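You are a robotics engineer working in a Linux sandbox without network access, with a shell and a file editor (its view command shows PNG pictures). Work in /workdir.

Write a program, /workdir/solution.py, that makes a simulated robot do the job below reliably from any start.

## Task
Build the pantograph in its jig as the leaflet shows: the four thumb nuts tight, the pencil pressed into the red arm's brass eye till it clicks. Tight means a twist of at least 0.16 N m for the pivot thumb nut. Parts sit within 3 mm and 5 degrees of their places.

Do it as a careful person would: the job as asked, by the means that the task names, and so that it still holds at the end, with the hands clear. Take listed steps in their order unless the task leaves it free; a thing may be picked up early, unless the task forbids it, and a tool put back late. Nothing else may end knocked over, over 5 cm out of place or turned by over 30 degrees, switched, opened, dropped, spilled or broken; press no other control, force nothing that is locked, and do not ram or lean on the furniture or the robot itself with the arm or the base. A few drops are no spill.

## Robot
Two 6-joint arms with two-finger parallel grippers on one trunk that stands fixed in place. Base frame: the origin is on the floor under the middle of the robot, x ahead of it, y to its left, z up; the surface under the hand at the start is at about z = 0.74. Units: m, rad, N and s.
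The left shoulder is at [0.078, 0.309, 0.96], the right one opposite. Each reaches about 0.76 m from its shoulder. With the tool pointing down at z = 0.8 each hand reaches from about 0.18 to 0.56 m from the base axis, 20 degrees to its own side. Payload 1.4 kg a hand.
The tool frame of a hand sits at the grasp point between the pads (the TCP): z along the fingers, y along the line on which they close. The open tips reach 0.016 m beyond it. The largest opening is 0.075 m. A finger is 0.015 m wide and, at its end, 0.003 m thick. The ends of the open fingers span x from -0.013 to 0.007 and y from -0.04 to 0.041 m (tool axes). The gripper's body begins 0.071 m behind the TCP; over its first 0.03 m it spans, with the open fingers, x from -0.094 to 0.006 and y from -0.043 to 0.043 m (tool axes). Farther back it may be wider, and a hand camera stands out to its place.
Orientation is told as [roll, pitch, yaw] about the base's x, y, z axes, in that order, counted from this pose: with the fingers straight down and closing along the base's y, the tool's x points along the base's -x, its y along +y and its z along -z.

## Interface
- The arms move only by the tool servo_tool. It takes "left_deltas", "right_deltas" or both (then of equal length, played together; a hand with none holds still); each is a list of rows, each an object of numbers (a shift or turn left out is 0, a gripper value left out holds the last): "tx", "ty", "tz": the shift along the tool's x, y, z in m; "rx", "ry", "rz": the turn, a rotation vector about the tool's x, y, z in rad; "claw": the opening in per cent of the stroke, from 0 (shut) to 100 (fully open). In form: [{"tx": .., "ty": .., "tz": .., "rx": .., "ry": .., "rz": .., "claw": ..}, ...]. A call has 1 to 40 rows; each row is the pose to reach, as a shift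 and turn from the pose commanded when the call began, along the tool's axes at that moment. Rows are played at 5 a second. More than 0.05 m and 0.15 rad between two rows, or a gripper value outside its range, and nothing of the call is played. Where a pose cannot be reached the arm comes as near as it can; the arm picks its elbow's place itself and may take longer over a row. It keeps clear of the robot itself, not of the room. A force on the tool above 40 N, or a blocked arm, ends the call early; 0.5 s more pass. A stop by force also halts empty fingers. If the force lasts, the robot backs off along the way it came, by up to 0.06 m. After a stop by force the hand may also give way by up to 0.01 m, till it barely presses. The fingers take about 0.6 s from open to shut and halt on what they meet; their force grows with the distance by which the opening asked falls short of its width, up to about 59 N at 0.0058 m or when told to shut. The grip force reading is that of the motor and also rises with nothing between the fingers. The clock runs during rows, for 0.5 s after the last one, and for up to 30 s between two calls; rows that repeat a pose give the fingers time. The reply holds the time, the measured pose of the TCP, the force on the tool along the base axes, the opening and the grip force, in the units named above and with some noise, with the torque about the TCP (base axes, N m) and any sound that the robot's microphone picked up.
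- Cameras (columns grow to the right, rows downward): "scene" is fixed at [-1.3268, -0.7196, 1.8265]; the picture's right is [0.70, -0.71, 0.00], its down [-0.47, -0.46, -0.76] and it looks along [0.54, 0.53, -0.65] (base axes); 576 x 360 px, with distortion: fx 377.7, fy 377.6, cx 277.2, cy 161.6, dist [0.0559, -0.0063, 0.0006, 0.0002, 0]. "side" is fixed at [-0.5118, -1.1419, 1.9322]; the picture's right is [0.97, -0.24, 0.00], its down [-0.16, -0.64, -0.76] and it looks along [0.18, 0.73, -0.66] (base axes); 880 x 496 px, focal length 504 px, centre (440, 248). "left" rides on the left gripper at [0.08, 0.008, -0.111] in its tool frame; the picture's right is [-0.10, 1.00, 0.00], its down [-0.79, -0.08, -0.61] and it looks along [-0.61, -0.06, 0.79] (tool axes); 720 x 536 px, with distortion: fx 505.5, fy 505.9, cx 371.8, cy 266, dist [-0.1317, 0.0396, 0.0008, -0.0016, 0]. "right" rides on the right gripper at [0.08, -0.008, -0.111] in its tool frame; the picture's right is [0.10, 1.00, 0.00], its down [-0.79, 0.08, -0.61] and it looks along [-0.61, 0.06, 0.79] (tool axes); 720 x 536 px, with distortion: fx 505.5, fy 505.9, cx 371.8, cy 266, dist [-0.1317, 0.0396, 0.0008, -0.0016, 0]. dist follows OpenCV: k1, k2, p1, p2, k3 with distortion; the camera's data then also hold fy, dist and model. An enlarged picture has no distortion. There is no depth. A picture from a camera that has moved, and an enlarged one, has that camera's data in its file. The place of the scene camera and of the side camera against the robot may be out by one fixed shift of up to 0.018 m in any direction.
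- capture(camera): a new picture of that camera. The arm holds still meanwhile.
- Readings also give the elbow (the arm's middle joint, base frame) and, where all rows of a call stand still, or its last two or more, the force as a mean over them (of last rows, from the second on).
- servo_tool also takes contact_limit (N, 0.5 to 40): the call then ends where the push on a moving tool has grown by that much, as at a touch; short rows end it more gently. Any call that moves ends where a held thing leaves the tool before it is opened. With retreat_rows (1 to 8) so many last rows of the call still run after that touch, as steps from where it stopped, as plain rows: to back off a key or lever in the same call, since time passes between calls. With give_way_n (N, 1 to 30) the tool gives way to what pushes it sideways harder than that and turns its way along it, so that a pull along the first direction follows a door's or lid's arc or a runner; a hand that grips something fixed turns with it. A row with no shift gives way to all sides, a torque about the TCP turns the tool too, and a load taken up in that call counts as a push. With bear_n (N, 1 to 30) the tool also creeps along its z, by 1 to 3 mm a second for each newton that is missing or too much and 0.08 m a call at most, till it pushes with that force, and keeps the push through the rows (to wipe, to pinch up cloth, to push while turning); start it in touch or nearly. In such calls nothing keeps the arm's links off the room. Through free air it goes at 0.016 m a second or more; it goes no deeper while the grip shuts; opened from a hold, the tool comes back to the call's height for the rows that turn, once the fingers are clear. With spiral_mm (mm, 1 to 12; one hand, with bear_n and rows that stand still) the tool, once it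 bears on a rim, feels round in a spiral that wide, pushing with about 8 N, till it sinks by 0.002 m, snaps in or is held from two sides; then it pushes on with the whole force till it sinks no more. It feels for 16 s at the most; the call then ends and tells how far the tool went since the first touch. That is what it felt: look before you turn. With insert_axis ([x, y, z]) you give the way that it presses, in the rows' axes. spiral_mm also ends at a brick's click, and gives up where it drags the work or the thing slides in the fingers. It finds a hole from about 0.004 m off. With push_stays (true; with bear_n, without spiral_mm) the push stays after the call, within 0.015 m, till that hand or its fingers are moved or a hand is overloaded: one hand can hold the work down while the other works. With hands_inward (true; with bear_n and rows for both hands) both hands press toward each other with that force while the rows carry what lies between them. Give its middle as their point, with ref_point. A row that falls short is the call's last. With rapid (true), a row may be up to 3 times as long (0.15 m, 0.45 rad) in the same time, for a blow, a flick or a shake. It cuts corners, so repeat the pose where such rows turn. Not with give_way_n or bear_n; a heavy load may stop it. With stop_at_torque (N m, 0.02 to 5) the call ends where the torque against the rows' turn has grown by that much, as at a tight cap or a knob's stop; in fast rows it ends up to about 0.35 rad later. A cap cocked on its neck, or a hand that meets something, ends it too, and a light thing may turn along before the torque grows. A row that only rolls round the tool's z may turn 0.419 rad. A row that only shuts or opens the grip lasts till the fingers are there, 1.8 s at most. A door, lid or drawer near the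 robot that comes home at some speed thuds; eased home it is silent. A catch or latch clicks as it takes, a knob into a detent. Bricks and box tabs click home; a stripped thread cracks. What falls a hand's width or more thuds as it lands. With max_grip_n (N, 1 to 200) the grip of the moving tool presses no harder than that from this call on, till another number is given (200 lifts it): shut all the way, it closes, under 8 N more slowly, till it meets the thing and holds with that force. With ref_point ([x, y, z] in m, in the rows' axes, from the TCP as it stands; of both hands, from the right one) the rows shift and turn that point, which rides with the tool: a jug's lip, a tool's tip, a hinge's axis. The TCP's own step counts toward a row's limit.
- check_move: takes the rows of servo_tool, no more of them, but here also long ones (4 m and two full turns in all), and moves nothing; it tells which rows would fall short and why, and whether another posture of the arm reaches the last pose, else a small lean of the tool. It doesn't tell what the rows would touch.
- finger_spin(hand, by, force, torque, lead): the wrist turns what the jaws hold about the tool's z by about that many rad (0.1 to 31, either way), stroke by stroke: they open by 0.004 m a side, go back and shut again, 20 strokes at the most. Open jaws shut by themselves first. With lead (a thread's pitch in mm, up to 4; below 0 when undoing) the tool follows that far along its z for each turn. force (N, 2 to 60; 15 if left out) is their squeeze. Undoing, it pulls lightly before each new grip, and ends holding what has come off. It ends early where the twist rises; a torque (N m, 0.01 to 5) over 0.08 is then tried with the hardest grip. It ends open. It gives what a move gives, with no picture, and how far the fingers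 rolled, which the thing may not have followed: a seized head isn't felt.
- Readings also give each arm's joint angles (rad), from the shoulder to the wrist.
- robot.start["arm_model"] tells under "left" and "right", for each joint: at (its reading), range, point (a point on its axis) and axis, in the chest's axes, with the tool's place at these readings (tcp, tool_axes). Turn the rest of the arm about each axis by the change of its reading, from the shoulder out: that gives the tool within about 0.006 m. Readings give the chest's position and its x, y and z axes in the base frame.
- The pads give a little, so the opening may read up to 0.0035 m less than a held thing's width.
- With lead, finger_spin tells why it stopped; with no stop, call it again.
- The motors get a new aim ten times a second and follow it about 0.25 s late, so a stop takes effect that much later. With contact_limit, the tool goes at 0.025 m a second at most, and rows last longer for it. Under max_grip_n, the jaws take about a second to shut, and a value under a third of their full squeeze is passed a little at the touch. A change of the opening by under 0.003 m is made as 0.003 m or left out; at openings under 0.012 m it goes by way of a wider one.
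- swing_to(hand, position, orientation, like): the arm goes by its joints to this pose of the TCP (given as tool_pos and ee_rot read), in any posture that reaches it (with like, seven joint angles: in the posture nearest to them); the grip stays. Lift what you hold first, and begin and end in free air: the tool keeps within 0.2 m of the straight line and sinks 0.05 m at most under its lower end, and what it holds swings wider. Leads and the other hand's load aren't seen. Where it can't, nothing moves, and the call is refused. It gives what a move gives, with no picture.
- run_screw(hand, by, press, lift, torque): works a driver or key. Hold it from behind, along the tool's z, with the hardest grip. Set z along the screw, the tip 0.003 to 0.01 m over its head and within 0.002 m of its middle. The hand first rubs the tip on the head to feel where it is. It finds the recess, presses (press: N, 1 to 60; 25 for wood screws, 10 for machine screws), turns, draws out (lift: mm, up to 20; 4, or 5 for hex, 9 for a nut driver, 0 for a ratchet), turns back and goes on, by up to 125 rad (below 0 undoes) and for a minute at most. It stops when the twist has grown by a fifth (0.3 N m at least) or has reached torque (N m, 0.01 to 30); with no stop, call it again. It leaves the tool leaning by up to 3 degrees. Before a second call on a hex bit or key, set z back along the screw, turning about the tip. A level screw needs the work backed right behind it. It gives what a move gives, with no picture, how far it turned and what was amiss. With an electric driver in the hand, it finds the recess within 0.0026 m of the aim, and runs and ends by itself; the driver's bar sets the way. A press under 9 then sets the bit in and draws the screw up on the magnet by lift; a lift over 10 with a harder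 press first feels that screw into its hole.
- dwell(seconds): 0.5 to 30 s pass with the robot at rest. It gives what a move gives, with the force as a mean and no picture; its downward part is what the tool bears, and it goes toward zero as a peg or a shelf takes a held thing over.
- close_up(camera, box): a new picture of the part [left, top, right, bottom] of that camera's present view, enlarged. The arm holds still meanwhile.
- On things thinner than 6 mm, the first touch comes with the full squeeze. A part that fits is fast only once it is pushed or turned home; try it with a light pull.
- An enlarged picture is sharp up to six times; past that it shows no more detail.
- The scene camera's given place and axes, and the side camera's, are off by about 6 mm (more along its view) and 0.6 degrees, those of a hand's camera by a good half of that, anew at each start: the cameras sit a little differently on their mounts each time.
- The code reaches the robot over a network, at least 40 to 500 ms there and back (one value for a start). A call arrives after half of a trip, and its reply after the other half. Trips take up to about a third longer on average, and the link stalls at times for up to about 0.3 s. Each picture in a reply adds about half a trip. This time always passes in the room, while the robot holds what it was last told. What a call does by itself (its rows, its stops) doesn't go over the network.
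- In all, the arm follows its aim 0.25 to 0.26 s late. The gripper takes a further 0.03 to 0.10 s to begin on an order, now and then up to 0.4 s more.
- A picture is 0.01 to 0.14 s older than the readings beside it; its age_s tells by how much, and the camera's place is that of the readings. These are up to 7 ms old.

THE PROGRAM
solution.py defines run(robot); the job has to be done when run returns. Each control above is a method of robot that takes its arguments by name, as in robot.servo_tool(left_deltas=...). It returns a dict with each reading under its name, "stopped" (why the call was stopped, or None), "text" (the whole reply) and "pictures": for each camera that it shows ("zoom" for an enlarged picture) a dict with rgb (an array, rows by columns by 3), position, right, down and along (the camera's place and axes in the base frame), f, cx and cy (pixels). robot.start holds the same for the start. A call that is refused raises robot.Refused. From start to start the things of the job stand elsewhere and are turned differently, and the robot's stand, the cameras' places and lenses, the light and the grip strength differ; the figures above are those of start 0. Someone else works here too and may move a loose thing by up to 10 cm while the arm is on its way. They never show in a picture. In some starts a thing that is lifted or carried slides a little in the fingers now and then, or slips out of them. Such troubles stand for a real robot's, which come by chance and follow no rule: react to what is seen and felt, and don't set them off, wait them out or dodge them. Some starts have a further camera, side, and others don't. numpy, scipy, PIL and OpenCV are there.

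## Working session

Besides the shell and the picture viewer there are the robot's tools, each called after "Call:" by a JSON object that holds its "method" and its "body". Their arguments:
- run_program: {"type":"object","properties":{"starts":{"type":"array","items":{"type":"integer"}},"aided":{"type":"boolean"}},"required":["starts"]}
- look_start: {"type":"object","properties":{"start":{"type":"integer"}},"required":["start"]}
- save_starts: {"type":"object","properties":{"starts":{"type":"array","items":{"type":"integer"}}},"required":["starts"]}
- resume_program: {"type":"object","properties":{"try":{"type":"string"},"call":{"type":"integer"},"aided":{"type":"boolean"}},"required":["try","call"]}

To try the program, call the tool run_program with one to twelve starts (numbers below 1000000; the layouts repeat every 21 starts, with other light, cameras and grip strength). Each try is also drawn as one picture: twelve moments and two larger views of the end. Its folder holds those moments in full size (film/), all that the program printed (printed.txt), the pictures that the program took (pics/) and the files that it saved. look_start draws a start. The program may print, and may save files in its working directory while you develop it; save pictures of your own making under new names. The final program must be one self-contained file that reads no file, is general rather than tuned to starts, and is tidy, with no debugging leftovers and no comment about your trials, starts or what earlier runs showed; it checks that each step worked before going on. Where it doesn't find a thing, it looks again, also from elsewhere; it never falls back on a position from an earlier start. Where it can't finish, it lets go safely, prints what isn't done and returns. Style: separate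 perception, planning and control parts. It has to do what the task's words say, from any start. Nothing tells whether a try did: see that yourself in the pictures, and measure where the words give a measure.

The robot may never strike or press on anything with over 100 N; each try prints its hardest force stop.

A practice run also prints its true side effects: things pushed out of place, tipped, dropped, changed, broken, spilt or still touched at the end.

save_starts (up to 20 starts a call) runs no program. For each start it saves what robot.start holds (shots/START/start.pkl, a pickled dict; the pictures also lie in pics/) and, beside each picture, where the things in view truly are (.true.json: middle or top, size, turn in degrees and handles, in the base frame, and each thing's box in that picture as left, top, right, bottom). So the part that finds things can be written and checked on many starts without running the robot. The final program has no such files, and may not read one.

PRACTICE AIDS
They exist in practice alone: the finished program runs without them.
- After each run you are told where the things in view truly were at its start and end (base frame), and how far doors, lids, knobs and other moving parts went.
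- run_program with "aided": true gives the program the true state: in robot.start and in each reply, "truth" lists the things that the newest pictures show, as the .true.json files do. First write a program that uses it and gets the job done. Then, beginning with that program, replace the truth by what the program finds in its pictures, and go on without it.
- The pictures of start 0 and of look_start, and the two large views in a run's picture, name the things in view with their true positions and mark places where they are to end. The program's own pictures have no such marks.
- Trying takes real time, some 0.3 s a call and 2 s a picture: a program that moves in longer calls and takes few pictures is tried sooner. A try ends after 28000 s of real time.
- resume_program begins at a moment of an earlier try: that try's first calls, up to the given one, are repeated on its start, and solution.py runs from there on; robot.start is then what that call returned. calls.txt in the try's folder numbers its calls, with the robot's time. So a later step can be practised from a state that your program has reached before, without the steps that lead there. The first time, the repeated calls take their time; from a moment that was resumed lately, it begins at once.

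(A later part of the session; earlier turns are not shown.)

```bash
cd /workdir; cat src/62_grasps.py src/64_planner.py
```

```text
# ----------------------------------------------------------------------------
# Planning: how each part may be held
# ----------------------------------------------------------------------------

Grasp = namedtuple("Grasp", "tool point width round cost rough", defaults=[False])
TIP_OUTLINE = np.array([(7.3, 12.8), (-7, 15), (-31, -16), (7.5, -16)]) / 1000
WHEEL_DEPTH = 0.005
LEANS = np.radians([-42, -32, -20, -10, 0, 10, 20, 28, 35, 41, 46, 50, 54, 58, 62, 65, 68, 71])


def pad_point(lean, depth):
    """The middle of a leaning pad, at a given height over its lowest corner."""
    height = TIP_OUTLINE @ (np.sin(lean), np.cos(lean))
    height = height.max() - height - depth
    ends = [a + (b - a) * p / (p - q) for a, b, p, q in zip(TIP_OUTLINE, np.roll(TIP_OUTLINE, 1, 0), height, np.roll(height, 1))
            if p * q < 0]
    tip = TIP_OUTLINE[:2].mean(0)
    x, z = np.mean([tip + (end - tip) * min(1, 0.02 / norm(end - tip)) for end in ends], 0)
    return np.array([x, 0, z])


def grasps_at(point, width, depth, is_round, yaws=(0,), cost=0.0, lying=0):
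    """Grasps at a point of a part, for all leans. lying is 1 or -1 for the two ways along a part on its side."""
    point = np.array(point, float)
    found = []
    for yaw, lean in itertools.product(yaws, LEANS):
        R = tool_turn(yaw, lean + lying * np.pi / 2)
        found.append(Grasp(pose(point - R @ pad_point(lean, depth), R), point, width, is_round, cost))
    return found


def pad_tool(point, lean, yaw, depth):
    """The tool's pose with the middle of its pads at a point, and their lowest corner a given depth under it."""
    R = tool_turn(yaw, lean)
    return pose(point - R @ pad_point(lean, depth), R)


def pinches(points, tips):
    """For places of the TCP, how the pads would close on points; all is in the tool's axes.

    Tells the middle and the width of what they catch, and how far off they may be and still find it about as wide.
    """
    planes = ConvexHull(TIP_OUTLINE).equations
    outside = (points[:, ::2] @ planes[:, :2].T + planes[:, 2] - (tips[:, ::2] @ planes[:, :2].T)[:, None]).max(2)
    widest, *cores = (np.array([np.where(outside < edge, side * points[:, 1], -9).max(1) for side in (1, -1)])
                      for edge in (0.002, -0.002, -0.003, -0.004, -0.005))
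    leeway = sum((core > -9).all(0) & (widest - core < 0.003).all(0) for core in cores)
    return (widest[0] - widest[1]) / 2, widest.sum(0), leeway


@functools.cache
def grasps_of(kind):
    quarter = np.arange(6) * np.pi / 12
    if kind in POSTS:
        return (grasps_at(Z * 0.045, 0.006, 0.009, True, quarter, 0.6) + grasps_at(Z * 0.026, 0.018, 0.005, False)
                + sum((grasps_at(Z * 0.046, 0.006, 0.006, True, cost=2, lying=way)
                       + grasps_at(Z * 0.025, 0.018, 0.005, False, cost=0.2, lying=way)
                       + grasps_at(Z * 0.019, 0.018, 0.005, False, lying=way) for way in (-1, 1)), []))
    if kind == "anchor block":
        return (grasps_at(Z * 0.04, 0.006, 0.007, True, quarter, 1) + grasps_at(Z * 0.026, 0.032, 0.005, False)
                + sum((grasps_at(Z * 0.039, 0.006, 0.006, True, cost=2, lying=way)
                       + grasps_at(Z * 0.025, 0.032, 0.005, False, lying=way) for way in (-1, 1)), []))
    if kind == "thumb nut":
        return grasps_at(Z * WHEEL, NUT_WIDTH, WHEEL_DEPTH, True)
    if kind in BARS:
        # The camera should look steeply down on one hole, a little behind the fingers.
        offsets = {-0.028: 0, -0.04: 0.4, 0.02: 4} if kind == "link arm" else {0.03: 0, 0.042: 0.2, -0.098: 2.5, -0.035: 4}
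        return sum((grasps_at((way * x, 0, z), 0.018, depth, False, (np.arccos(way),), cost + shallow)
                    for way in (1, -1) for x, cost in offsets.items()
                    for z, depth, shallow in ((0.003, 0.006, 0), (0.004, 0.003, 1.5))), [])
    return (grasps_at(Z * 0.072, 0.008, 0.008, True)
            + sum((grasps_at(Z * 0.066, 0.008, 0.004, True, cost=0.5, lying=way)
                   + grasps_at(Z * 0.047, 0.016, 0.005, True, lying=way) for way in (-1, 1)), []))


@functools.cache
def symmetries_of(kind):
    """The turns about its own axis that leave a part as it is."""
    count = 1 if kind in BARS else 4 if kind in POSTS + ("anchor block",) else 24
    return np.array([pose(R=rz(2 * np.pi * k / count)) for k in range(count)])


def nearest_alike(kind, T, other):
    """Of the poses in which a part looks as at T, the nearest to another."""
    alike = T @ symmetries_of(kind)
    return alike[np.einsum("nab,ab->n", alike[:, :3, :3], other[:3, :3]).argmax()]

# ----------------------------------------------------------------------------
# Planning: which hand takes a part, how, and by which way
# ----------------------------------------------------------------------------

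Move = namedtuple("Move", "cost strain arm grasp goal final")
Strokes = namedtuple("Strokes", "cost arm lean first last")
Press = namedtuple("Press", "cost arm tool tip")
Drag = namedtuple("Drag", "press tools")
HOVER = 0.045
CRUISE = TABLE + 0.095
FINGER_ROOM = 0.012
NUT_OPENING = NUT_WIDTH + 0.02
PRESS_DEPTH = 0.001
AWKWARD = 9


def cheapest(options):
    return min((option for option in options if np.isfinite(option.cost)), key=lambda option: option.cost, default=None)


def posture_cost(arm, tools):
    """How awkward tool poses are for an arm: more where it has had trouble, and infinite out of its reach."""
    q = arm.calibration.motors(tools)
    room = joint_room(q)
    lean = np.arccos(np.clip(-tools[:, 2, 2], -1, 1))
    cost = 0.8 * lean ** 2 + 0.15 * q[:, 5] ** 2 + 2 * np.clip(1 - room / 0.12, 0, 1) + np.clip(1.2 - q[:, 2], 0, 1) ** 2 * 2
    cost[room <= 0] = np.inf
    for T in arm.troubles:
        alike = np.einsum("nab,ab->n", tools[:, :3, :3], T[:3, :3]) > 1 + 2 * np.cos(0.3)
        cost += 2 * (alike & (np.linalg.norm(tools[:, :3, 3] - T[:3, 3], axis=1) < 0.06))
    rearmost = (tools[:, 0, :3] @ HAND_OUTLINE.T).min(1) + tools[:, 0, 3] - arm.chain.shoulder[0]
    for k in np.flatnonzero((room > 0) & (rearmost < 0.18)):
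        gap = arm.chain.body_room(q[k])
        cost[k] += np.interp(gap, (0.012, 0.035), (3, 0)) if gap > 0.012 else np.inf
    return cost


def hand_costs(arm, terrain, tools, opening):
    costs = posture_cost(arm, tools)
    reached = np.isfinite(costs)
    if reached.any():
        costs[reached] += terrain.crowding(tools[reached], opening)
    return costs


def sight_cost(tool):
    """The camera measures an upright post in the fingers well only from its side, which it sees as the hand leans."""
    return np.interp(-tool[2, 0], (-0.4, -0.15, 0, 0.35), (10, 4, 1.5, 0))


def holding_costs(arm, terrain, kind, poses):
    """The cost of each grasp on a part at each pose, at its best symmetry, and that symmetry."""
    grasps, symmetries = grasps_of(kind), symmetries_of(kind)
    tools = np.array(poses)[:, None, None] @ symmetries @ np.array([grasp.tool for grasp in grasps])[:, None]
    costs = np.full(tools.shape[:3], np.inf)
    fit = (abs(tools[..., 2, 1]) < 0.2) & (tools[..., 2, 2] < -0.3)
    raised = tools[fit].copy()
    raised[:, 2, 3] += HOVER
    costs[fit] = posture_cost(arm, tools[fit]) + 0.3 * posture_cost(arm, raised)
    widths = np.array([grasp.width for grasp in grasps])[:, None]
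    for width in np.unique(widths):
        chosen = np.isfinite(costs) & (widths == width)
        if chosen.any():
            costs[chosen] += terrain.crowding(tools[chosen], width + FINGER_ROOM)
    return costs.min(2), costs.argmin(2)


def relay_poses(scene, terrain, kind, attitude=None):
    """Places on the jig, or on the arms that lie in it, where a part can be put down to be taken anew."""
    shape, poses = SHAPES[kind], []
    if kind in BARS:
        turns, spots = [rz(np.pi + a) for a in np.radians([-40, -20, 0, 12, 24, 36])], (0.07, 0.107, 0.14)
        spots = itertools.product(spots, np.arange(-0.12, 0.121, 0.015))
    else:
        if attitude is None and kind in POSTS + ("pencil",):
            attitude = ry(np.pi / 2)
        turns = [np.eye(3)] if attitude is None else [rz(a) @ attitude for a in np.arange(12) * np.pi / 6]
        spots = itertools.product((0.025, 0.107, 0.19), (-0.15, -0.075, 0, 0.075, 0.15))
    for (x, y), R in itertools.product(spots, turns):
        T = scene.jig @ pose(np.array([x, y, 0]) - R @ shape.middle * (1, 1, 0), R)
        points = apply(T, shape.skin)
        points[:, 2] -= points[:, 2].min()
        rise = -terrain.over(points * (1, 1, 0))
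        floor = rise[:, 3].max()
        bearing = points[rise[:, 0] > floor - 0.0015]
        if kind in BARS:
            along = (bearing - apply(T, shape.middle)) @ T[:3, 0]
            steady = len(along) and min(along.max(), -along.min()) > 0.035 and floor < TABLE + SHOULDER + ARM_THICKNESS + 0.002
        else:
            sockets = np.linalg.norm(points[:, None, :2] - apply(scene.jig, list(SEAT.values()))[:, :2], axis=2)
            steady = len(bearing) == len(points) and sockets.min() > 0.025 and floor < scene.jig[2, 3] + 0.002
        if steady:
            poses.append(shifted(T, Z * (floor - apply(T, shape.corners)[:, 2].min())))
    return poses


def plan_move(scene, arms, thing, goal):
    """The first move of the cheapest way to bring a thing to its goal, with up to two relays, or None.

    The pencil is better put in by the right hand, as the left one can then hold the frame down.
    """
    terrain, kind = Terrain(scene, thing), thing.kind.removesuffix(" in stand")
    grasps, symmetries = grasps_of(kind), symmetries_of(kind)
    base = np.array([2 + grasp.cost for grasp in grasps])
    for relays in (False, True):
        poses = [terrain.rested(thing.shape, thing.pose), goal] + (relay_poses(scene, terrain, kind) if relays else [])
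        costs, turns = map(np.array, zip(*(holding_costs(arm, terrain, kind, poses) for arm in arms)))
        if kind in POSTS:
            costs[:, 1] += [sight_cost(goal @ grasp.tool) for grasp in grasps]
        if kind == "pencil":
            costs[:, 1] += [[4 * (arm.name == "left")] for arm in arms]
        left = np.where(np.arange(len(poses)) == 1, 0, np.inf)
        for _ in range(2):
            onward = (costs + left[:, None]).min(1)
            left = np.minimum(left, (costs + onward[:, None] + base + 1).min((0, 2)))
            left[0] = np.inf
        total = costs[:, :1] + costs + left[:, None] + base
        a, p, g = np.unravel_index(total.argmin(), total.shape)
        if total[a, p, g] < (np.inf if relays else 8):
            first, second = symmetries[turns[a, 0, g]], symmetries[turns[a, p, g]]
            grasp = grasps[g]._replace(tool=first @ grasps[g].tool, point=apply(first, grasps[g].point))
            return Move(total[a, p, g], costs[a, 0, g], arms[a], grasp, poses[p] @ second @ inv(first), p == 1)
        if np.isinf(costs[:, 0]).all():
            break
    return None


def plan_set_down(scene, arm):
    """Where the held thing is best put down just as it is held, or None."""
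    terrain = Terrain(scene, arm.held)
    poses = relay_poses(scene, terrain, arm.held.kind, arm.load[:3, :3])
    costs = hand_costs(arm, terrain, np.array(poses) @ inv(arm.hold), arm.grasp.width + FINGER_ROOM) if poses else [np.inf]
    return poses[np.argmin(costs)] if np.isfinite(min(costs)) else None


def plan_pinch(scene, arms, thing):
    """A rough pinch of any part of a thing that is hard to grasp, to bring it onto the jig, or None."""
    terrain, options = Terrain(scene, thing), []
    start = terrain.rested(thing.shape, thing.pose)
    for arm, yaw, lean, spin in itertools.product(arms, np.linspace(-0.9, 0.9, 13), np.radians([20, 35, *range(44, 72, 3)]),
                                                  (0, -0.4, 0.4, -0.75, 0.75)):
        R = tool_turn(heading(thing.middle - arm.chain.shoulder) + yaw, lean) @ rz(spin)
        points = apply(start, thing.shape.fine_skin) @ R
        tips = np.unique(np.round(points * (1, 0, 1) / 0.002), axis=0) * 0.002 + (0, points[:, 1].mean(), -0.011)
        tools = np.tile(pose(R=R), (len(tips), 1, 1))
        tools[:, :3, 3] = tips @ R.T
        reached = joint_room(arm.calibration.motors(tools)) > 0
        if not reached.any():
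            continue
        tips, tools = tips[reached], tools[reached]
        tips[:, 1], widths, leeway = pinches(points, tips)
        tools[:, :3, 3] = tips @ R.T
        widths = np.ceil(widths / 0.004) * 0.004
        for width in np.unique(widths[(leeway > 0) & (widths < STROKE - FINGER_ROOM)]):
            chosen = (leeway > 0) & (widths == width)
            costs = hand_costs(arm, terrain, tools[chosen], width + FINGER_ROOM) + 6 / leeway[chosen] + 3 * abs(spin) + 20 * width
            tool = inv(start) @ tools[chosen][costs.argmin()]
            grasp = Grasp(tool, apply(tool, Z * 0.011), width, False, 0, True)
            options.append(Move(AWKWARD + costs.min(), costs.min(), arm, grasp, None, False))
    return cheapest(options)


def plan_touch(arms, terrain, thing):
    """How the ends of the shut fingers are best laid on top of a thing at the edge of the reach, or None."""
    points = apply(thing.pose, thing.shape.fine_skin)
    top = points[points[:, 2] > points[:, 2].max() - 0.001].mean(0)
    ends = np.array([point for point in hand_points(0)[0] if point[2] > 0.008])
    options = []
    for arm, yaw, lean, spin in itertools.product(arms, (0, -0.15, 0.15), np.radians(np.arange(30, 81, 2)), (0, -1.57, 1.57)):
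        outward = heading(top - arm.chain.shoulder)
        R = tool_turn(outward + yaw, lean) @ rz(spin)
        tip = np.average(ends, 0, np.exp(-ends @ R[2] / 0.0015))
        past = np.array([0.005, 0.002, 0, -0.002, -0.004])
        tools = np.array([pose(top + level(outward) * distance - R @ tip, R) for distance in past])
        costs = hand_costs(arm, terrain, tools, 0) - 500 * past
        options.append(Press(costs.min(), arm, tools[costs.argmin()], tip))
    return cheapest(options)


def plan_drag(scene, arms, thing):
    """How a thing that is too far away to be grasped is drawn nearer by the fingertips, or None."""
    terrain = Terrain(scene, thing)
    press = plan_touch(arms, terrain, thing)
    if press is None:
        return None
    shoulder, points, ways = press.arm.chain.shoulder, apply(thing.pose, thing.shape.skin), []
    floor = terrain.over(points * (1, 1, 0))[:, 0].max()
    for direction in heading(shoulder - thing.middle) + np.radians(np.arange(-85, 86, 5)):
        tools = [press.tool]
        for length in np.arange(0.01, 0.165, 0.01):
            shift = level(direction) * length
            turn = wrap(heading(thing.middle + shift - shoulder) - heading(thing.middle - shoulder))
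            tools = tools + [shifted(turned(press.tool, Z * turn, thing.middle), shift)]
            if (terrain.over((points + shift) * (1, 1, 0))[:, 1].min() < floor - 0.004
                    or np.isinf(hand_costs(press.arm, terrain, tools[-1][None], 0)[0])):
                break
            ways.append((shifted(thing.pose, shift), length, tools))
    if not ways:
        return None
    ends, lengths, routes = zip(*ways)
    holding = holding_costs(press.arm, terrain, thing.kind.removesuffix(" in stand"), ends)[0].min(1)
    distance = np.linalg.norm(np.array(ends)[:, :2, 3] - shoulder[:2], axis=1)
    return Drag(press, routes[np.argmin(np.minimum(holding + 20 * np.array(lengths), 30 * distance + 2 * np.array(lengths)))])


def can_hold(arm, terrain, T):
    """Whether the hand has room and reach to hold its load at T, give or take a little."""
    return np.isfinite(hand_costs(arm, terrain, (shifted(T, Z * 0.003) @ inv(arm.hold))[None], arm.opening)[0])


def plan_press(scene, arms, point):
    """How the shut fingertips are best set on a point, or None."""
    terrain, options = Terrain(scene), []
    for arm in arms:
        tools = np.array([pad_tool(point + Z * 0.004, lean, heading(point - arm.chain.shoulder) + yaw, PRESS_DEPTH)
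                          for yaw in np.linspace(-1.2, 1.2, 9) for lean in LEANS[3:13]])
        costs = hand_costs(arm, terrain, tools, 0) + arm.parked
        tool = shifted(tools[costs.argmin()], -Z * 0.004)
        options.append(Press(costs.min(), arm, tool, apply(inv(tool), point)))
    return cheapest(options)


def plan_strokes(scene, arms, nut, middle):
    """The arm, the lean and the yaws between which a nut on its stud is best turned, or None."""
    terrain, yaws, options = Terrain(scene, nut), np.arange(2.6, -2.6, -0.05), []
    for arm, lean in itertools.product(arms, LEANS[LEANS > -0.2]):
        tools = np.array([pad_tool(middle, lean, yaw, WHEEL_DEPTH) for yaw in yaws])
        costs = hand_costs(arm, terrain, tools, NUT_OPENING)
        for count in (4, 6, 8, 10, 13, 16, 20, 25, 30, 36, 44, 52, 60):
            windows = np.lib.stride_tricks.sliding_window_view(costs, count + 1)
            totals = 0.5 * (windows.max(1) + windows.mean(1)) + 90 / count
            best = totals.argmin()
            options.append(Strokes(totals[best], arm, lean, yaws[best], yaws[best + count]))
    return cheapest(options)


def transit(arm, terrain, goal, opening):
    """A route to the goal's joint angles on which the hand and its load pass over everything."""
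    points = np.vstack(hand_points(opening) + ((apply(arm.hold, arm.held.shape.skin),) if arm.held else ()))
    speed = arm.chain.jacobian((arm.q + goal) / 2) @ (goal - arm.q)
    count = int(max(norm(speed[:3]) / 0.03, norm(speed[3:]) / 0.1, abs(goal - arm.q).max() / 0.12)) + 1
    route = np.linspace(arm.q, goal, count + 1)
    tools = np.array([arm.calibration.tool(q, 0) for q in route])
    room = np.array([terrain.over(apply(T, points))[:, -1].min() for T in tools])
    if count > 1:
        lowest = np.array([apply(T, points)[:, 2].min() for T in tools])
        under_way = np.linalg.norm(tools[:, None, :2, 3] - tools[[0, -1], :2, 3], axis=2).min(1) > 0.05
        lift = np.clip(np.maximum(0.025 - room, (CRUISE - lowest) * under_way), 0, 0.3)
        lift = np.max(lift[:, None] - 0.015 * abs(np.arange(count + 1) - np.arange(count + 1)[:, None]), 0)
        route = [q if rise <= 0 else np.clip(arm.calibration.motors(shifted(T, Z * rise)), *JOINT_RANGE.T)
                 for q, T, rise in zip(route, tools, lift)]
    return list(route) + [goal]


def view_pose(arm, terrain, point, distance, yaws=None, steepness=(0, 1)):
    """Joint angles from which the hand's camera looks down on a point, or None.

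    It stays farther off where it has to, or where the sine of its line of sight would leave the range of steepness.
    """
    mount = arm.calibration.mount
    sight = unit(mount[:3, :3] @ (0, -0.2, 1))
    yaws = heading(point - arm.chain.shoulder) + np.linspace(-1.2, 1.2, 9) if yaws is None else yaws
    turns = [tool_turn(yaw, lean) for yaw in yaws for lean in np.linspace(-0.3, 1, 14)]
    steps = (0, 0.04, 0.08, 0.12, 0.16, 0.2)
    tools = np.array([pose(point - R @ (mount[:3, 3] + sight * (distance + farther)), R) for farther in steps for R in turns])
    fall = -tools[:, 2, :3] @ sight
    costs = 40 * np.repeat(steps, len(turns)) - 1.5 * fall + 40 * abs(fall - np.clip(fall, *steepness))
    if terrain:
        costs += hand_costs(arm, terrain, tools, STROKE)
    else:
        costs += np.where(tools[:, 2, 3] > TABLE + 0.16, posture_cost(arm, tools), np.inf)
    return arm.calibration.motors(tools[costs.argmin()]) if np.isfinite(costs.min()) else None
```

```bash
cd /workdir; cat src/30_vision.py src/35_jig.py src/40_parts.py
```

```text
# ----------------------------------------------------------------------------
# Perception: pictures, and the fitting of edge models to them
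# ----------------------------------------------------------------------------

class Fit(namedtuple("Fit", "pose information support count")):
    @property
    def merit(self):
        return self.support * self.count ** 0.5


def reported_pose(data):
    u, _, vt = np.linalg.svd(np.stack([data["right"], data["down"], data["along"]], 1))
    return pose(data["position"], u @ vt)


class Picture:
    """One picture, with its lens, its camera's pose and what hides parts of it."""

    def __init__(self, data, camera):
        self.rgb, self.pose = np.asarray(data["rgb"]), camera
        self.height, self.width = self.rgb.shape[:2]
        self.f = np.array([data["f"], data.get("fy", data["f"])])
        self.centre = np.array([data["cx"], data["cy"]]) - 0.5
        self.dist = np.array(data.get("dist", np.zeros(5)), float)
        self.smooth = cv2.GaussianBlur(self.rgb.astype(np.float32), (0, 0), 0.8)
        self.hidden = np.zeros((self.height, self.width), np.uint8)
        self.blockers = []

    @property
    def eye(self):
        return self.pose[:3, 3]

    def project(self, points):
        p = (np.asarray(points, float) - self.eye) @ self.pose[:3, :3]
        xy = p[..., :2] / np.maximum(p[..., 2:], 1e-3)
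        x, y = xy[..., 0], xy[..., 1]
        r2 = np.minimum(x * x + y * y, 1.5)
        k1, k2, p1, p2, k3 = self.dist
        gain = 1 + r2 * (k1 + r2 * (k2 + r2 * k3))
        near = r2 < 1.5
        bent = np.stack([x * gain + near * (2 * p1 * x * y + p2 * (r2 + 2 * x * x)),
                         y * gain + near * (2 * p2 * x * y + p1 * (r2 + 2 * y * y))], -1)
        return self.centre + self.f * bent

    def rays(self, pixels):
        K = np.array([[self.f[0], 0, self.centre[0]], [0, self.f[1], self.centre[1]], [0, 0, 1]])
        xy = cv2.undistortPointsIter(np.array(pixels, float).reshape(-1, 1, 2), K, self.dist,
                                     None, None, (3, 30, 1e-8)).reshape(-1, 2)
        return unit(np.c_[xy, np.ones(len(xy))]) @ self.pose[:3, :3].T

    def on_level(self, pixels, z):
        rays = self.rays(pixels)
        return self.eye + rays * ((z - self.eye[2]) / np.minimum(rays[:, 2], -1e-3))[:, None]

    def nearest(self, pixel, point, firmness):
        """What a pixel shows nearest to a point, where a change of height counts firmness times as much."""
        ray = self.rays(pixel)[0]
        weighted = ray * (1, 1, firmness ** 2)
        return self.eye + ray * ((point - self.eye) @ weighted) / (ray @ weighted)

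    def scale(self, point):
        """Pixels per metre at a point."""
        return self.f[0] / max((point - self.eye) @ self.pose[:3, 2], 0.02)

    def shows(self, pixels, border=2):
        at = np.round(np.clip(pixels, -9, 9999)).astype(int)
        u, v = at[..., 0], at[..., 1]
        inside = (u >= border) & (v >= border) & (u < self.width - border) & (v < self.height - border)
        return inside & (self.hidden[np.clip(v, 0, self.height - 1), np.clip(u, 0, self.width - 1)] == 0)

    def sees(self, points):
        seen = self.shows(self.project(points))
        for solid in self.blockers:
            seen &= ~solid.hides(points, self.eye, -0.0003)
        return seen

    def sample(self, image, pixels):
        at = np.asarray(pixels, np.float32).reshape(len(pixels), -1, 2)
        found = cv2.remap(image, at[..., 0], at[..., 1], cv2.INTER_LINEAR, borderMode=cv2.BORDER_REPLICATE)
        return found.reshape(np.shape(pixels)[:-1] + image.shape[2:])

    def colours(self, pixels):
        return self.sample(self.smooth, pixels)

    def paint(self, mask, points, grow=0):
        """Fills the convex outline of some points in a mask."""
        ahead = (points - self.eye) @ self.pose[:3, 2] > 0.005
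        if ahead.sum() >= 3:
            outline = cv2.convexHull(np.clip(self.project(points[ahead]), -4000, 4000).astype(np.float32))
            outline = np.round(outline * 4).astype(np.int32)
            cv2.fillConvexPoly(mask, outline, 1, shift=2)
            if grow >= 1:
                cv2.polylines(mask, [outline], True, 1, int(2 * grow), shift=2)
        return mask

    def without(self, solids=(), grow=3, blockers=()):
        """A copy in which the outlines of some solids are hidden, and all that lies behind the blockers."""
        other = copy.copy(self)
        other.hidden, other.blockers = self.hidden.copy(), self.blockers + list(blockers)
        for solid in solids:
            other.paint(other.hidden, solid.corners, grow)
        return other


def seek_edges(picture, edges, T, reach):
    """Looks across each model edge for the picture's edge, up to reach pixels away."""
    edges = some(edges, picture.sees(apply(T, edges.point)))
    placed = moved(edges, T)
    at = picture.project(placed.point)
    along = unit(picture.project(placed.point + placed.tangent * 1e-4) - at)
    normal = np.c_[-along[:, 1], along[:, 0]]
    inward = picture.project(placed.point + placed.inward * 1e-4) - at
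    normal *= np.where((normal * inward).sum(1) < 0, -1, 1)[:, None]
    keep = picture.shows(at + 2 * normal) & picture.shows(at - 2 * normal)
    if not keep.any():
        return np.zeros((0, 3)), np.zeros((0, 2)), np.zeros((0, 2)), np.zeros(0)
    at, normal, along, colour = at[keep], normal[keep], along[keep], edges.colour[keep]
    steps = np.arange(-reach - 2, reach + 2.01, 0.5)
    track = at[:, None] + normal[:, None] * steps[:, None]
    values = sum(picture.colours(track + k * along[:, None]) for k in (-1, 0, 1)) / 3
    slope = np.gradient(values, 0.5, axis=1) / np.sqrt(values.mean(2, keepdims=True) + 10)
    strength = np.where(colour.any(1)[:, None], np.einsum("nsc,nc->ns", slope, colour), np.linalg.norm(slope, axis=2))
    strength *= picture.shows(track, 0)
    peak = np.zeros(strength.shape, bool)
    peak[:, 2:-2] = (strength[:, 2:-2] >= strength[:, 1:-3]) & (strength[:, 2:-2] > strength[:, 3:-1])
    merit = np.sqrt(np.maximum(strength, 0)) * peak * np.exp(-0.6 * (steps / reach) ** 2)
    best, rows = merit.argmax(1), np.arange(len(at))
    top = strength[rows, best] * peak[rows, best]
    mass = np.maximum(strength - 0.6 * top[:, None], 0) * (abs(steps - steps[best, None]) <= 1.5)
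    offset = (mass * steps).sum(1) / (mass.sum(1) + 1e-9)
    return edges.point[keep], at + normal * offset[:, None], normal, np.clip((top - 0.15) / 0.35, 0, 1)


def balanced_share(met, normals):
    """The share of edge points that are met. Those of a rare direction count more, as they alone fix a slide."""
    rarity = (normals @ np.linalg.inv(normals.T @ normals + 5 * np.eye(2)) * normals).sum(1)
    return float(np.average(met, weights=rarity))


def fit_edges(views, T, covariance, reaches, prior=None, noise=0.5, swell=0.0001):
    """Fits one pose to views: pairs of a picture and a model that maps the eye to its visible edges.

    All edges may seem to lie too far in or out together, by about swell.
    """
    prior = T if prior is None else prior
    stiffness = np.linalg.inv(covariance)
    for reach in reaches:
        found = [seek_edges(picture, model(apply(inv(T), picture.eye)), T, reach) for picture, model in views]
        count = sum(len(f[0]) for f in found)
        if count < 6:
            return Fit(prior, np.zeros((6, 6)), 0.0, count)
        for tolerance in (0.6, 0.35, 0.25):
            rows, misses, weights, swellings = [], [], [], []
            for (picture, _), (points, pixels, normal, weight) in zip(views, found):
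                at = picture.project(apply(T, points) + np.vstack([0 * X, T[:3, :3].T * 1e-5])[:, None])
                slope = ((at[1:] - at[0]) * normal).sum(2).T / 1e-5
                rows.append(np.c_[slope, np.cross(points, slope)])
                misses.append(((pixels - at[0]) * normal).sum(1))
                weights.append(weight)
                swellings.append(np.linalg.norm(slope, axis=1) * swell)
            J, miss, weight, swelling = map(np.concatenate, (rows, misses, weights, swellings))
            limit = max(reach * tolerance, 0.5)
            trust = weight / (1 + (miss / limit) ** 2) ** 2 / max(noise, reach / 4) ** 2
            shared = trust * swelling
            weighted = J.T * trust - np.outer(J.T @ shared, shared) / (1 + shared @ swelling)
            information = weighted @ J
            step = np.linalg.solve(information + stiffness, weighted @ miss - stiffness @ to_twist(inv(prior) @ T))
            T = T @ from_twist(step)
    met = (weight > 0.3) & (abs(miss - J @ step) < max(1.0, reach / 2.2))
    return Fit(T, information, balanced_share(met, np.vstack([normal for _, _, normal, _ in found])), count)


def narrowing(first, last=2):
    """Search reaches from first down to last pixels."""
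    last = float(np.clip(last, 2, 20))
    first = float(np.clip(first, last, 50))
    return [int(round(r)) for r in np.geomspace(first, last, 2 + int(np.log(first / last) / 0.45))]

WOOD = (1, 0.3, 0)


def jig_edges(taken=()):
    parts = [line_edges(a, b, BOARD.mean(0) - (a + b) / 2, int(norm(b - a) / 0.009), WOOD, 0.02)
             for a, b in zip(BOARD, np.roll(BOARD, -1, 0))]
    parts += [outline_edges(square(SEAT[s], 0.0184), 6, DARK) for s in POST_SEATS if s not in taken]
    parts += [ring_edges(screw, 0.005, 12, DARK) for screw in SCREWS]
    parts.append(ring_edges(SEAT["pencil"], 0.0058, 14, DARK))
    if "anchor" not in taken:
        parts.append(outline_edges(square(SEAT["anchor"], 0.0325), 8, DARK))
    return join(parts)


def dark_spots(picture):
    """Pixels of small dark spots that lie in light wood."""
    red = picture.smooth[..., 0]
    around = cv2.morphologyEx(red, cv2.MORPH_CLOSE, np.ones((45, 45), np.uint8))
    count, labels, stats, centres = cv2.connectedComponentsWithStats((red < 0.76 * around).astype(np.uint8))
    spots = []
    for (_, _, w, h, area), centre in zip(stats[1:], centres[1:]):
        place = picture.on_level(centre, TABLE + JIG_THICKNESS)[0]
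        size = area / picture.scale(place) ** 2
        if not 1.5e-5 < size < 1.5e-3 or max(w, h) > 3.5 * min(w, h):
            continue
        a = np.arange(16) * np.pi / 8
        ring = picture.colours(centre + (0.8 * np.array([w, h]) + 3) * np.c_[np.cos(a), np.sin(a)])
        wood = (ring[:, 0] > 1.15 * ring[:, 2]) & (ring[:, 1] > 0.68 * ring[:, 0]) & (ring[:, 0] > ring[:, 1])
        if wood.mean() > 0.55:
            spots.append(centre)
    return np.array(spots).reshape(-1, 2)


def detect_jig(picture):
    """Finds the jig without a guess: its pose as this picture's camera pose has it, or None."""
    spots = dark_spots(picture)
    if len(spots) < 3:
        return None
    marks = np.vstack([list(SEAT.values()), SCREWS])
    seen = picture.on_level(spots, TABLE + JIG_THICKNESS) @ [1, 1j, 0]
    known = marks @ [1, 1j, 0]
    guesses = {}
    for i, j in itertools.combinations(range(len(seen)), 2):
        for k, m in itertools.permutations(range(len(known)), 2):
            turn = (seen[j] - seen[i]) / (known[m] - known[k])
            if abs(abs(turn) - 1) > 0.22 or abs(np.angle(turn)) > 0.9:
                continue
            gaps = abs(seen[:, None] - (seen[i] + (known - known[k]) * turn))
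            pairs = tuple((int(s), n) for n, s in enumerate(gaps.argmin(0)) if gaps[s, n] < 0.018)
            if len(pairs) >= 3:
                origin = seen[i] - known[k] * turn
                guesses[pairs] = pose((origin.real, origin.imag, TABLE + JIG_THICKNESS), rz(np.angle(turn)))
    edges, best = jig_edges(), None
    for pairs in sorted(guesses, key=len, reverse=True)[:10]:
        T, (s, n) = guesses[pairs], np.array(pairs).T
        for _ in range(4):
            at = picture.project(apply(T, marks[n]))
            J = np.stack([(picture.project(apply(T @ from_twist(d * 1e-5), marks[n])) - at).ravel() / 1e-5
                          for d in np.eye(6)], 1)
            miss = spots[s] - at
            trust = np.repeat(1 / (9 + 0.2 * (miss ** 2).sum(1)), 2)
            stiffness = np.linalg.inv(spread(0.04, 0.06))
            T = T @ from_twist(np.linalg.solve(J.T @ (J * trust[:, None]) + stiffness, J.T @ (trust * miss.ravel())
                                               - stiffness @ to_twist(inv(guesses[pairs]) @ T)))
        fit = fit_edges([(picture, lambda eye: edges)], T, spread(0.03, 0.08), (12, 8, 5, 3, 2))
        if fit.support > 0.6 and fit.count > 60 and (best is None or fit.support > best.support):
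            best = fit
        if best and best.support > 0.85:
            break
    return best


# ----------------------------------------------------------------------------
# Perception: finding loose things by their colours and outlines
# ----------------------------------------------------------------------------

# Limits on the logarithms of a pixel's light, red, blue (each over green) and cyan (blue over red),
# all against the table's. A material may have several sets of limits.
MATERIALS = {
    "black": ({"light": (-9, -0.25), "red": (0.09, 0.38), "blue": (-0.05, 0.4)},
              {"light": (-9, -0.62), "red": (0.01, 0.54), "blue": (-0.22, 0.4), "cyan": (-9, 0.08)}),
    "white": ({"light": (-0.4, 9), "red": (0.1, 0.37), "blue": (-0.04, 0.4)},),
    "steel": ({"light": (-0.6, 9), "red": (0.08, 0.38), "blue": (-0.05, 0.4)},),
    "teal": ({"light": (-9, 0.3), "cyan": (0.075, 0.7), "red": (-0.7, 0.05), "blue": (-0.06, 0.28)},
             {"light": (-0.5, 0.45), "cyan": (-0.03, 0.7), "red": (-0.1, 0.13), "blue": (0.07, 0.25)}),
    "blue": ({"red": (-0.9, 0.12), "blue": (0.28, 9)},),
    "red": ({"red": (0.6, 9), "blue": (-0.09, 0.4)},),
    "yellow": ({"light": (0, 9), "red": (0.08, 0.5), "blue": (-9, -0.24)},),
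    "gold": ({"red": (0.1, 1.0), "blue": (-9, -0.45)}, {"red": (0.08, 0.42), "blue": (-9, -0.27)}),
    "brown": ({"light": (-9, 0.2), "red": (0.47, 0.85), "blue": (-0.55, -0.08)},),
    "wood": ({"light": (-0.4, 9), "red": (0.15, 0.52), "blue": (-0.27, -0.04)},),
    "table": ({"light": (-0.7, 9), "red": (-0.08, 0.09), "blue": (-0.14, 0.09), "cyan": (-0.2, 0.1)},),
}
USUAL_TABLE = np.array([115, 148, 125])
Finding = namedtuple("Finding", "kind pose score")
Match = namedtuple("Match", "gain cover pose")


def table_colour(picture):
    colours = picture.smooth[::4, ::4][picture.hidden[::4, ::4] == 0]
    red, green, blue = colours.T
    table = colours[(green > 1.1 * red) & (green > 1.02 * blue) & (blue > 0.85 * red) & (green > 50)]
    return np.median(table, 0) if len(table) > 600 else None


class Materials(dict):
    """For each material, how well each pixel fits it: from 0 to 1, and 0 where hidden."""

    def __init__(self, picture, table):
        red, green, blue = np.log((picture.smooth + 4) / (table + 4)).astype(np.float32).transpose(2, 0, 1)
        glare = np.clip((picture.smooth[..., 1] - 215) / 40, 0, 1)
        self.channels = {"light": green, "red": red - green, "blue": (blue - green) * (1 + 0.7 * glare), "cyan": blue - red}
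        self.visible = (picture.hidden == 0).astype(np.float32)

    def __missing__(self, stuff):
        fits = [np.minimum.reduce([np.minimum(self.channels[name] - low, high - self.channels[name])
                                   / (0.25 if name == "light" else 0.06) for name, (low, high) in limits.items()])
                for limits in MATERIALS[stuff]]
        self[stuff] = np.clip(0.5 + np.maximum.reduce(fits), 0, 1) * self.visible
        return self[stuff]


def window(image, low, high):
    """A part of an image, with zeros beyond its border."""
    return cv2.warpAffine(image, np.array([[1.0, 0, -low[0]], [0, 1, -low[1]]]), tuple(map(int, high - low)),
                          flags=cv2.INTER_NEAREST)


def match_outline(picture, materials, shape, T, reach=0, firmness=100):
    """How well a shape covers its materials, at the best shift within reach pixels, and its pose there."""
    pieces = [(piece.stuff, piece.solid.at(T)) for piece in shape.pieces if piece.solid]
    middle = pieces[0][1].middle
    rim = int(np.clip(0.004 * picture.scale(middle), 3, 14))
    at = np.clip(picture.project(apply(T, shape.corners)), -300, 1000)
    low, high = at.min(0).astype(int) - rim - 1, at.max(0).astype(int) + rim + 2
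    labels = np.zeros((high - low)[::-1], np.uint8)
    stuffs = list(dict.fromkeys(stuff for stuff, _ in pieces))
    for stuff, solid in sorted(pieces, key=lambda piece: -norm(piece[1].middle - picture.eye)):
        outline = cv2.convexHull(((picture.project(solid.corners) - low) * 4).round().astype(np.int32))
        cv2.fillConvexPoly(labels, outline, 1 + stuffs.index(stuff), shift=2)
    gain = 0
    ground = np.maximum(*(window(materials[stuff], low - reach, high + reach) for stuff in ("table", "wood")))
    for label, stuff in enumerate(stuffs, 1):
        inside = (labels == label).astype(np.float32)
        around = cv2.dilate(inside, np.ones((2 * rim + 1, 2 * rim + 1), np.uint8)) * (labels == 0)
        image = window(materials[stuff], low - reach, high + reach)
        gain += (cv2.matchTemplate(image, inside - 0.4 * around, cv2.TM_CCORR)
                 - 0.5 * cv2.matchTemplate(ground * (1 - image), inside, cv2.TM_CCORR))
    _, best, _, place = cv2.minMaxLoc(gain)
    point = picture.nearest(picture.project(middle) + place - reach, middle, firmness)
    return Match(best, best / (1 + np.count_nonzero(labels)), shifted(T, point - middle))


def surrounded(picture, materials, centre, radius, stuff):
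    """The share of a material on a visible circle of pixels."""
    pixels = centre + radius * ring_edges(0, 1, 48).point[:, :2]
    shown = picture.shows(pixels)
    return picture.sample(materials[stuff], pixels)[shown].sum() / max(shown.sum(), 20)


@functools.cache
def resting_poses(kind):
    """The ways in which a thing may rest on a floor at z = 0, with its main piece over the origin."""
    steps = np.arange(24) * np.pi / 12
    turns = [rz(a) for a in steps[:{"thumb nut": 1, "pencil": 0, "post holder": 12}.get(kind, 6)]]
    tilts = {"pivot post": (1.57, 1.05), "tracer post": (1.57, 1.05), "anchor block": (1.57,), "pencil": (1.75, 1.35)}
    turns += [rz(a) @ ry(tilt) for a in steps for tilt in tilts.get(kind, ())]
    shape = SHAPES[kind]
    return [pose(-R @ shape.solids[0].middle * (1, 1, 0) - Z * (shape.corners @ R[2]).min(), R) for R in turns]


def in_own_axes(T, shift, turn, about):
    """The covariance of T's twist, from deviations in the base's axes at one of its points."""
    carry = adjoint(inv(T) @ pose(apply(T, about)))
    return carry @ spread(shift, turn) @ carry.T


def refine(picture, shape, T, reach, tilt, shift=0.01, rise=0.0004):
    covariance = in_own_axes(T, (shift, shift, rise), (tilt, tilt, 0.2), shape.solids[0].middle)
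    return fit_edges([(picture, shape.edges)], T, covariance, narrowing(reach, 3 * shape.roughness * picture.scale(T[:3, 3])))


def blobs(mask, thinnest=3):
    mask = cv2.morphologyEx(mask.astype(np.uint8), cv2.MORPH_OPEN, np.ones((thinnest, thinnest), np.uint8))
    count, labels, stats, centres = cv2.connectedComponentsWithStats(mask)
    return [(labels == k, stats[k], centres[k]) for k in np.argsort(-stats[:, 4])[:40] if k and stats[k, 4] > 40]


def rate(picture, materials, kind, fit):
    """How much a fitted pose explains, and how far it can be believed."""
    shape = SHAPES[kind]
    shown = picture.shows(picture.project(apply(fit.pose, shape.corners))).mean()
    rare = 0.3 < fit.pose[2, 2] < 0.9 or (kind == "anchor block" and fit.pose[2, 2] < 0.9)
    match = match_outline(picture, materials, shape, fit.pose, 1)
    return (match.gain * (0.5 + fit.support) * (0.85 if rare else 1),
            Finding(kind, fit.pose, min(0.5 * (match.cover + fit.support * shown), 0.25 + fit.support)))


def best_pose(picture, materials, kind, pixel, floor, reach):
    """Tries all ways of resting for a thing whose main piece shows near a pixel."""
    shape, matches = SHAPES[kind], []
    for rest in resting_poses(kind):
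        point = picture.on_level(pixel, floor + apply(rest, shape.solids[0].middle)[2])[0]
        matches.append(match_outline(picture, materials, shape, shifted(rest, (*point[:2], floor)), reach))
    matches.sort(key=lambda match: -match.gain)
    if matches[0].cover < 0.3:
        return None
    tried = matches[:2]
    for tilted in (lambda T: T[2, 2] > 0.9, lambda T: abs(T[2, 2]) < 0.3):
        tried += [m for m in matches[2:] if tilted(m.pose) and m.gain > 0.75 * matches[0].gain][:1]
    scale = picture.scale(matches[0].pose[:3, 3])
    fits = [refine(picture, shape, m.pose, max(3, 0.0025 * scale), tilt=0.02 if m.pose[2, 2] > 0.9 else 0.08) for m in tried]
    return max((rate(picture, materials, kind, fit) for fit in fits), key=lambda rated: rated[0])[1]


def find_compact(picture, materials, kind, floor_at, known=()):
    """Finds things of a kind that is about as long as wide. floor_at maps a pixel to the floor under it."""
    shape, found, seeds = SHAPES[kind], [], []
    main = shape.solids[0]
    explained = np.zeros_like(picture.hidden)
    for solid in known:
        picture.paint(explained, solid.corners, 2)
    for thinnest in (3, 3, *(int(picture.f[0] / parts) | 1 for parts in (75, 46))):
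        mask = (materials[shape.pieces[0].stuff] > 0.5) & (explained == 0)
        for _, (_, _, width, height, area), centre in blobs(mask, thinnest):
            floor, ground = floor_at(centre)
            size = picture.scale(picture.on_level(centre, floor)[0]) * main.radius
            if not 0.4 < area / size ** 2 < 9 or max(width, height) > 8 * size:
                continue
            ground = "brown" if kind == "pencil in stand" else ground
            if ground is None or surrounded(picture, materials, centre, max(width, height) / 2 + 0.3 * size, ground) < 0.2:
                continue
            if any(norm(centre - seed) < 0.25 * size for seed in seeds):
                continue
            seeds.append(centre)
            reach = int(max(0.5 * size, max(width, height) / 2 - 0.5 * size))
            finding = best_pose(picture, materials, kind, centre, floor, reach)
            if finding and finding.score > (0.62 if kind == "thumb nut" else 0.55):
                found.append(finding)
                picture.paint(explained, apply(finding.pose, shape.corners), 3)
    return found


def find_bars(picture, materials, kind, top):
    """Finds the arms of a kind whose top faces lie about at a given height."""
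    shape, found = SHAPES[kind], []
    stuff, half = materials[shape.pieces[0].stuff], shape.pieces[0].half[0]
    for mask, _, _ in blobs(stuff > 0.5)[:4]:
        points = picture.on_level(np.argwhere(mask)[::7, ::-1], top - 0.001)
        middle = np.median(points, 0)
        for _ in range(3):
            _, sizes, axes = np.linalg.svd(points - points.mean(0), full_matrices=False)
            aside = abs((points - middle) @ axes[1])
            points, middle = points[aside <= max(0.013, np.median(aside))], points.mean(0)
        length, width = sizes[:2] / np.sqrt(len(points))
        if length < 0.014 or not 0.003 < width < 0.009:
            continue
        axis = -axes[0] * np.sign(axes[0, 0])
        along = np.arange(-0.35, 0.35, 0.002)
        pixels = picture.project(middle + axis * along[:, None, None] + axes[1] * np.array([-0.0055, 0.0055])[:, None])
        profile = (2 * picture.sample(stuff, pixels).max(1) - 1) * picture.shows(pixels).all(1)
        apart = abs(along - along[:, None])
        score = (np.where(apart < half, 1, -1.0 * (apart < half + 0.02)) * profile).sum(1)
        best = score.argmax()
        if (score > score[best] - 1.5).sum() > 8 or score[best] < 22:
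            continue
        T = pose((middle + axis * along[best]) * (1, 1, 0) + Z * (top - ARM_THICKNESS), rz(heading(axis)))
        fit = refine(picture, shape, T, 0.003 * picture.scale(middle), tilt=0.01)
        if fit.support > 0.7:
            T = fit.pose
            if kind == "pencil arm":
                ends = apply(T, [[(side * PITCH, y, ARM_THICKNESS) for y in (-0.006, 0.006)] for side in (1, -1)])
                red = (2 * picture.sample(stuff, picture.project(ends)).mean(1) - 1) * picture.shows(picture.project(ends)).all(1)
                T = T @ pose(R=rz(np.pi * (red[0] > red[1] + 0.5)))
            found.append(Finding(kind, T, fit.support * min(1.0, 0.5 + score[best] * 0.0006 / half)))
    return found


def find_things(picture, materials, floor_at, kinds, ignored=()):
    """Finds things of some kinds. Large ones come first, as their colours also fit smaller ones."""
    found = []
    for kind in BARS + ("post holder", "pencil in stand", "anchor block", "tracer post", "pivot post", "thumb nut", "pencil"):
        if kind in kinds or kind == "anchor arm":
            known = [solid for finding in found for solid in SHAPES[finding.kind].at(finding.pose)
                     if finding.kind != "post holder"] + list(ignored)
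            found += (find_bars(picture, materials, kind, REST_TOP + ARM_THICKNESS) if kind in BARS
                      else find_compact(picture, materials, kind, floor_at, known))
    return found
```

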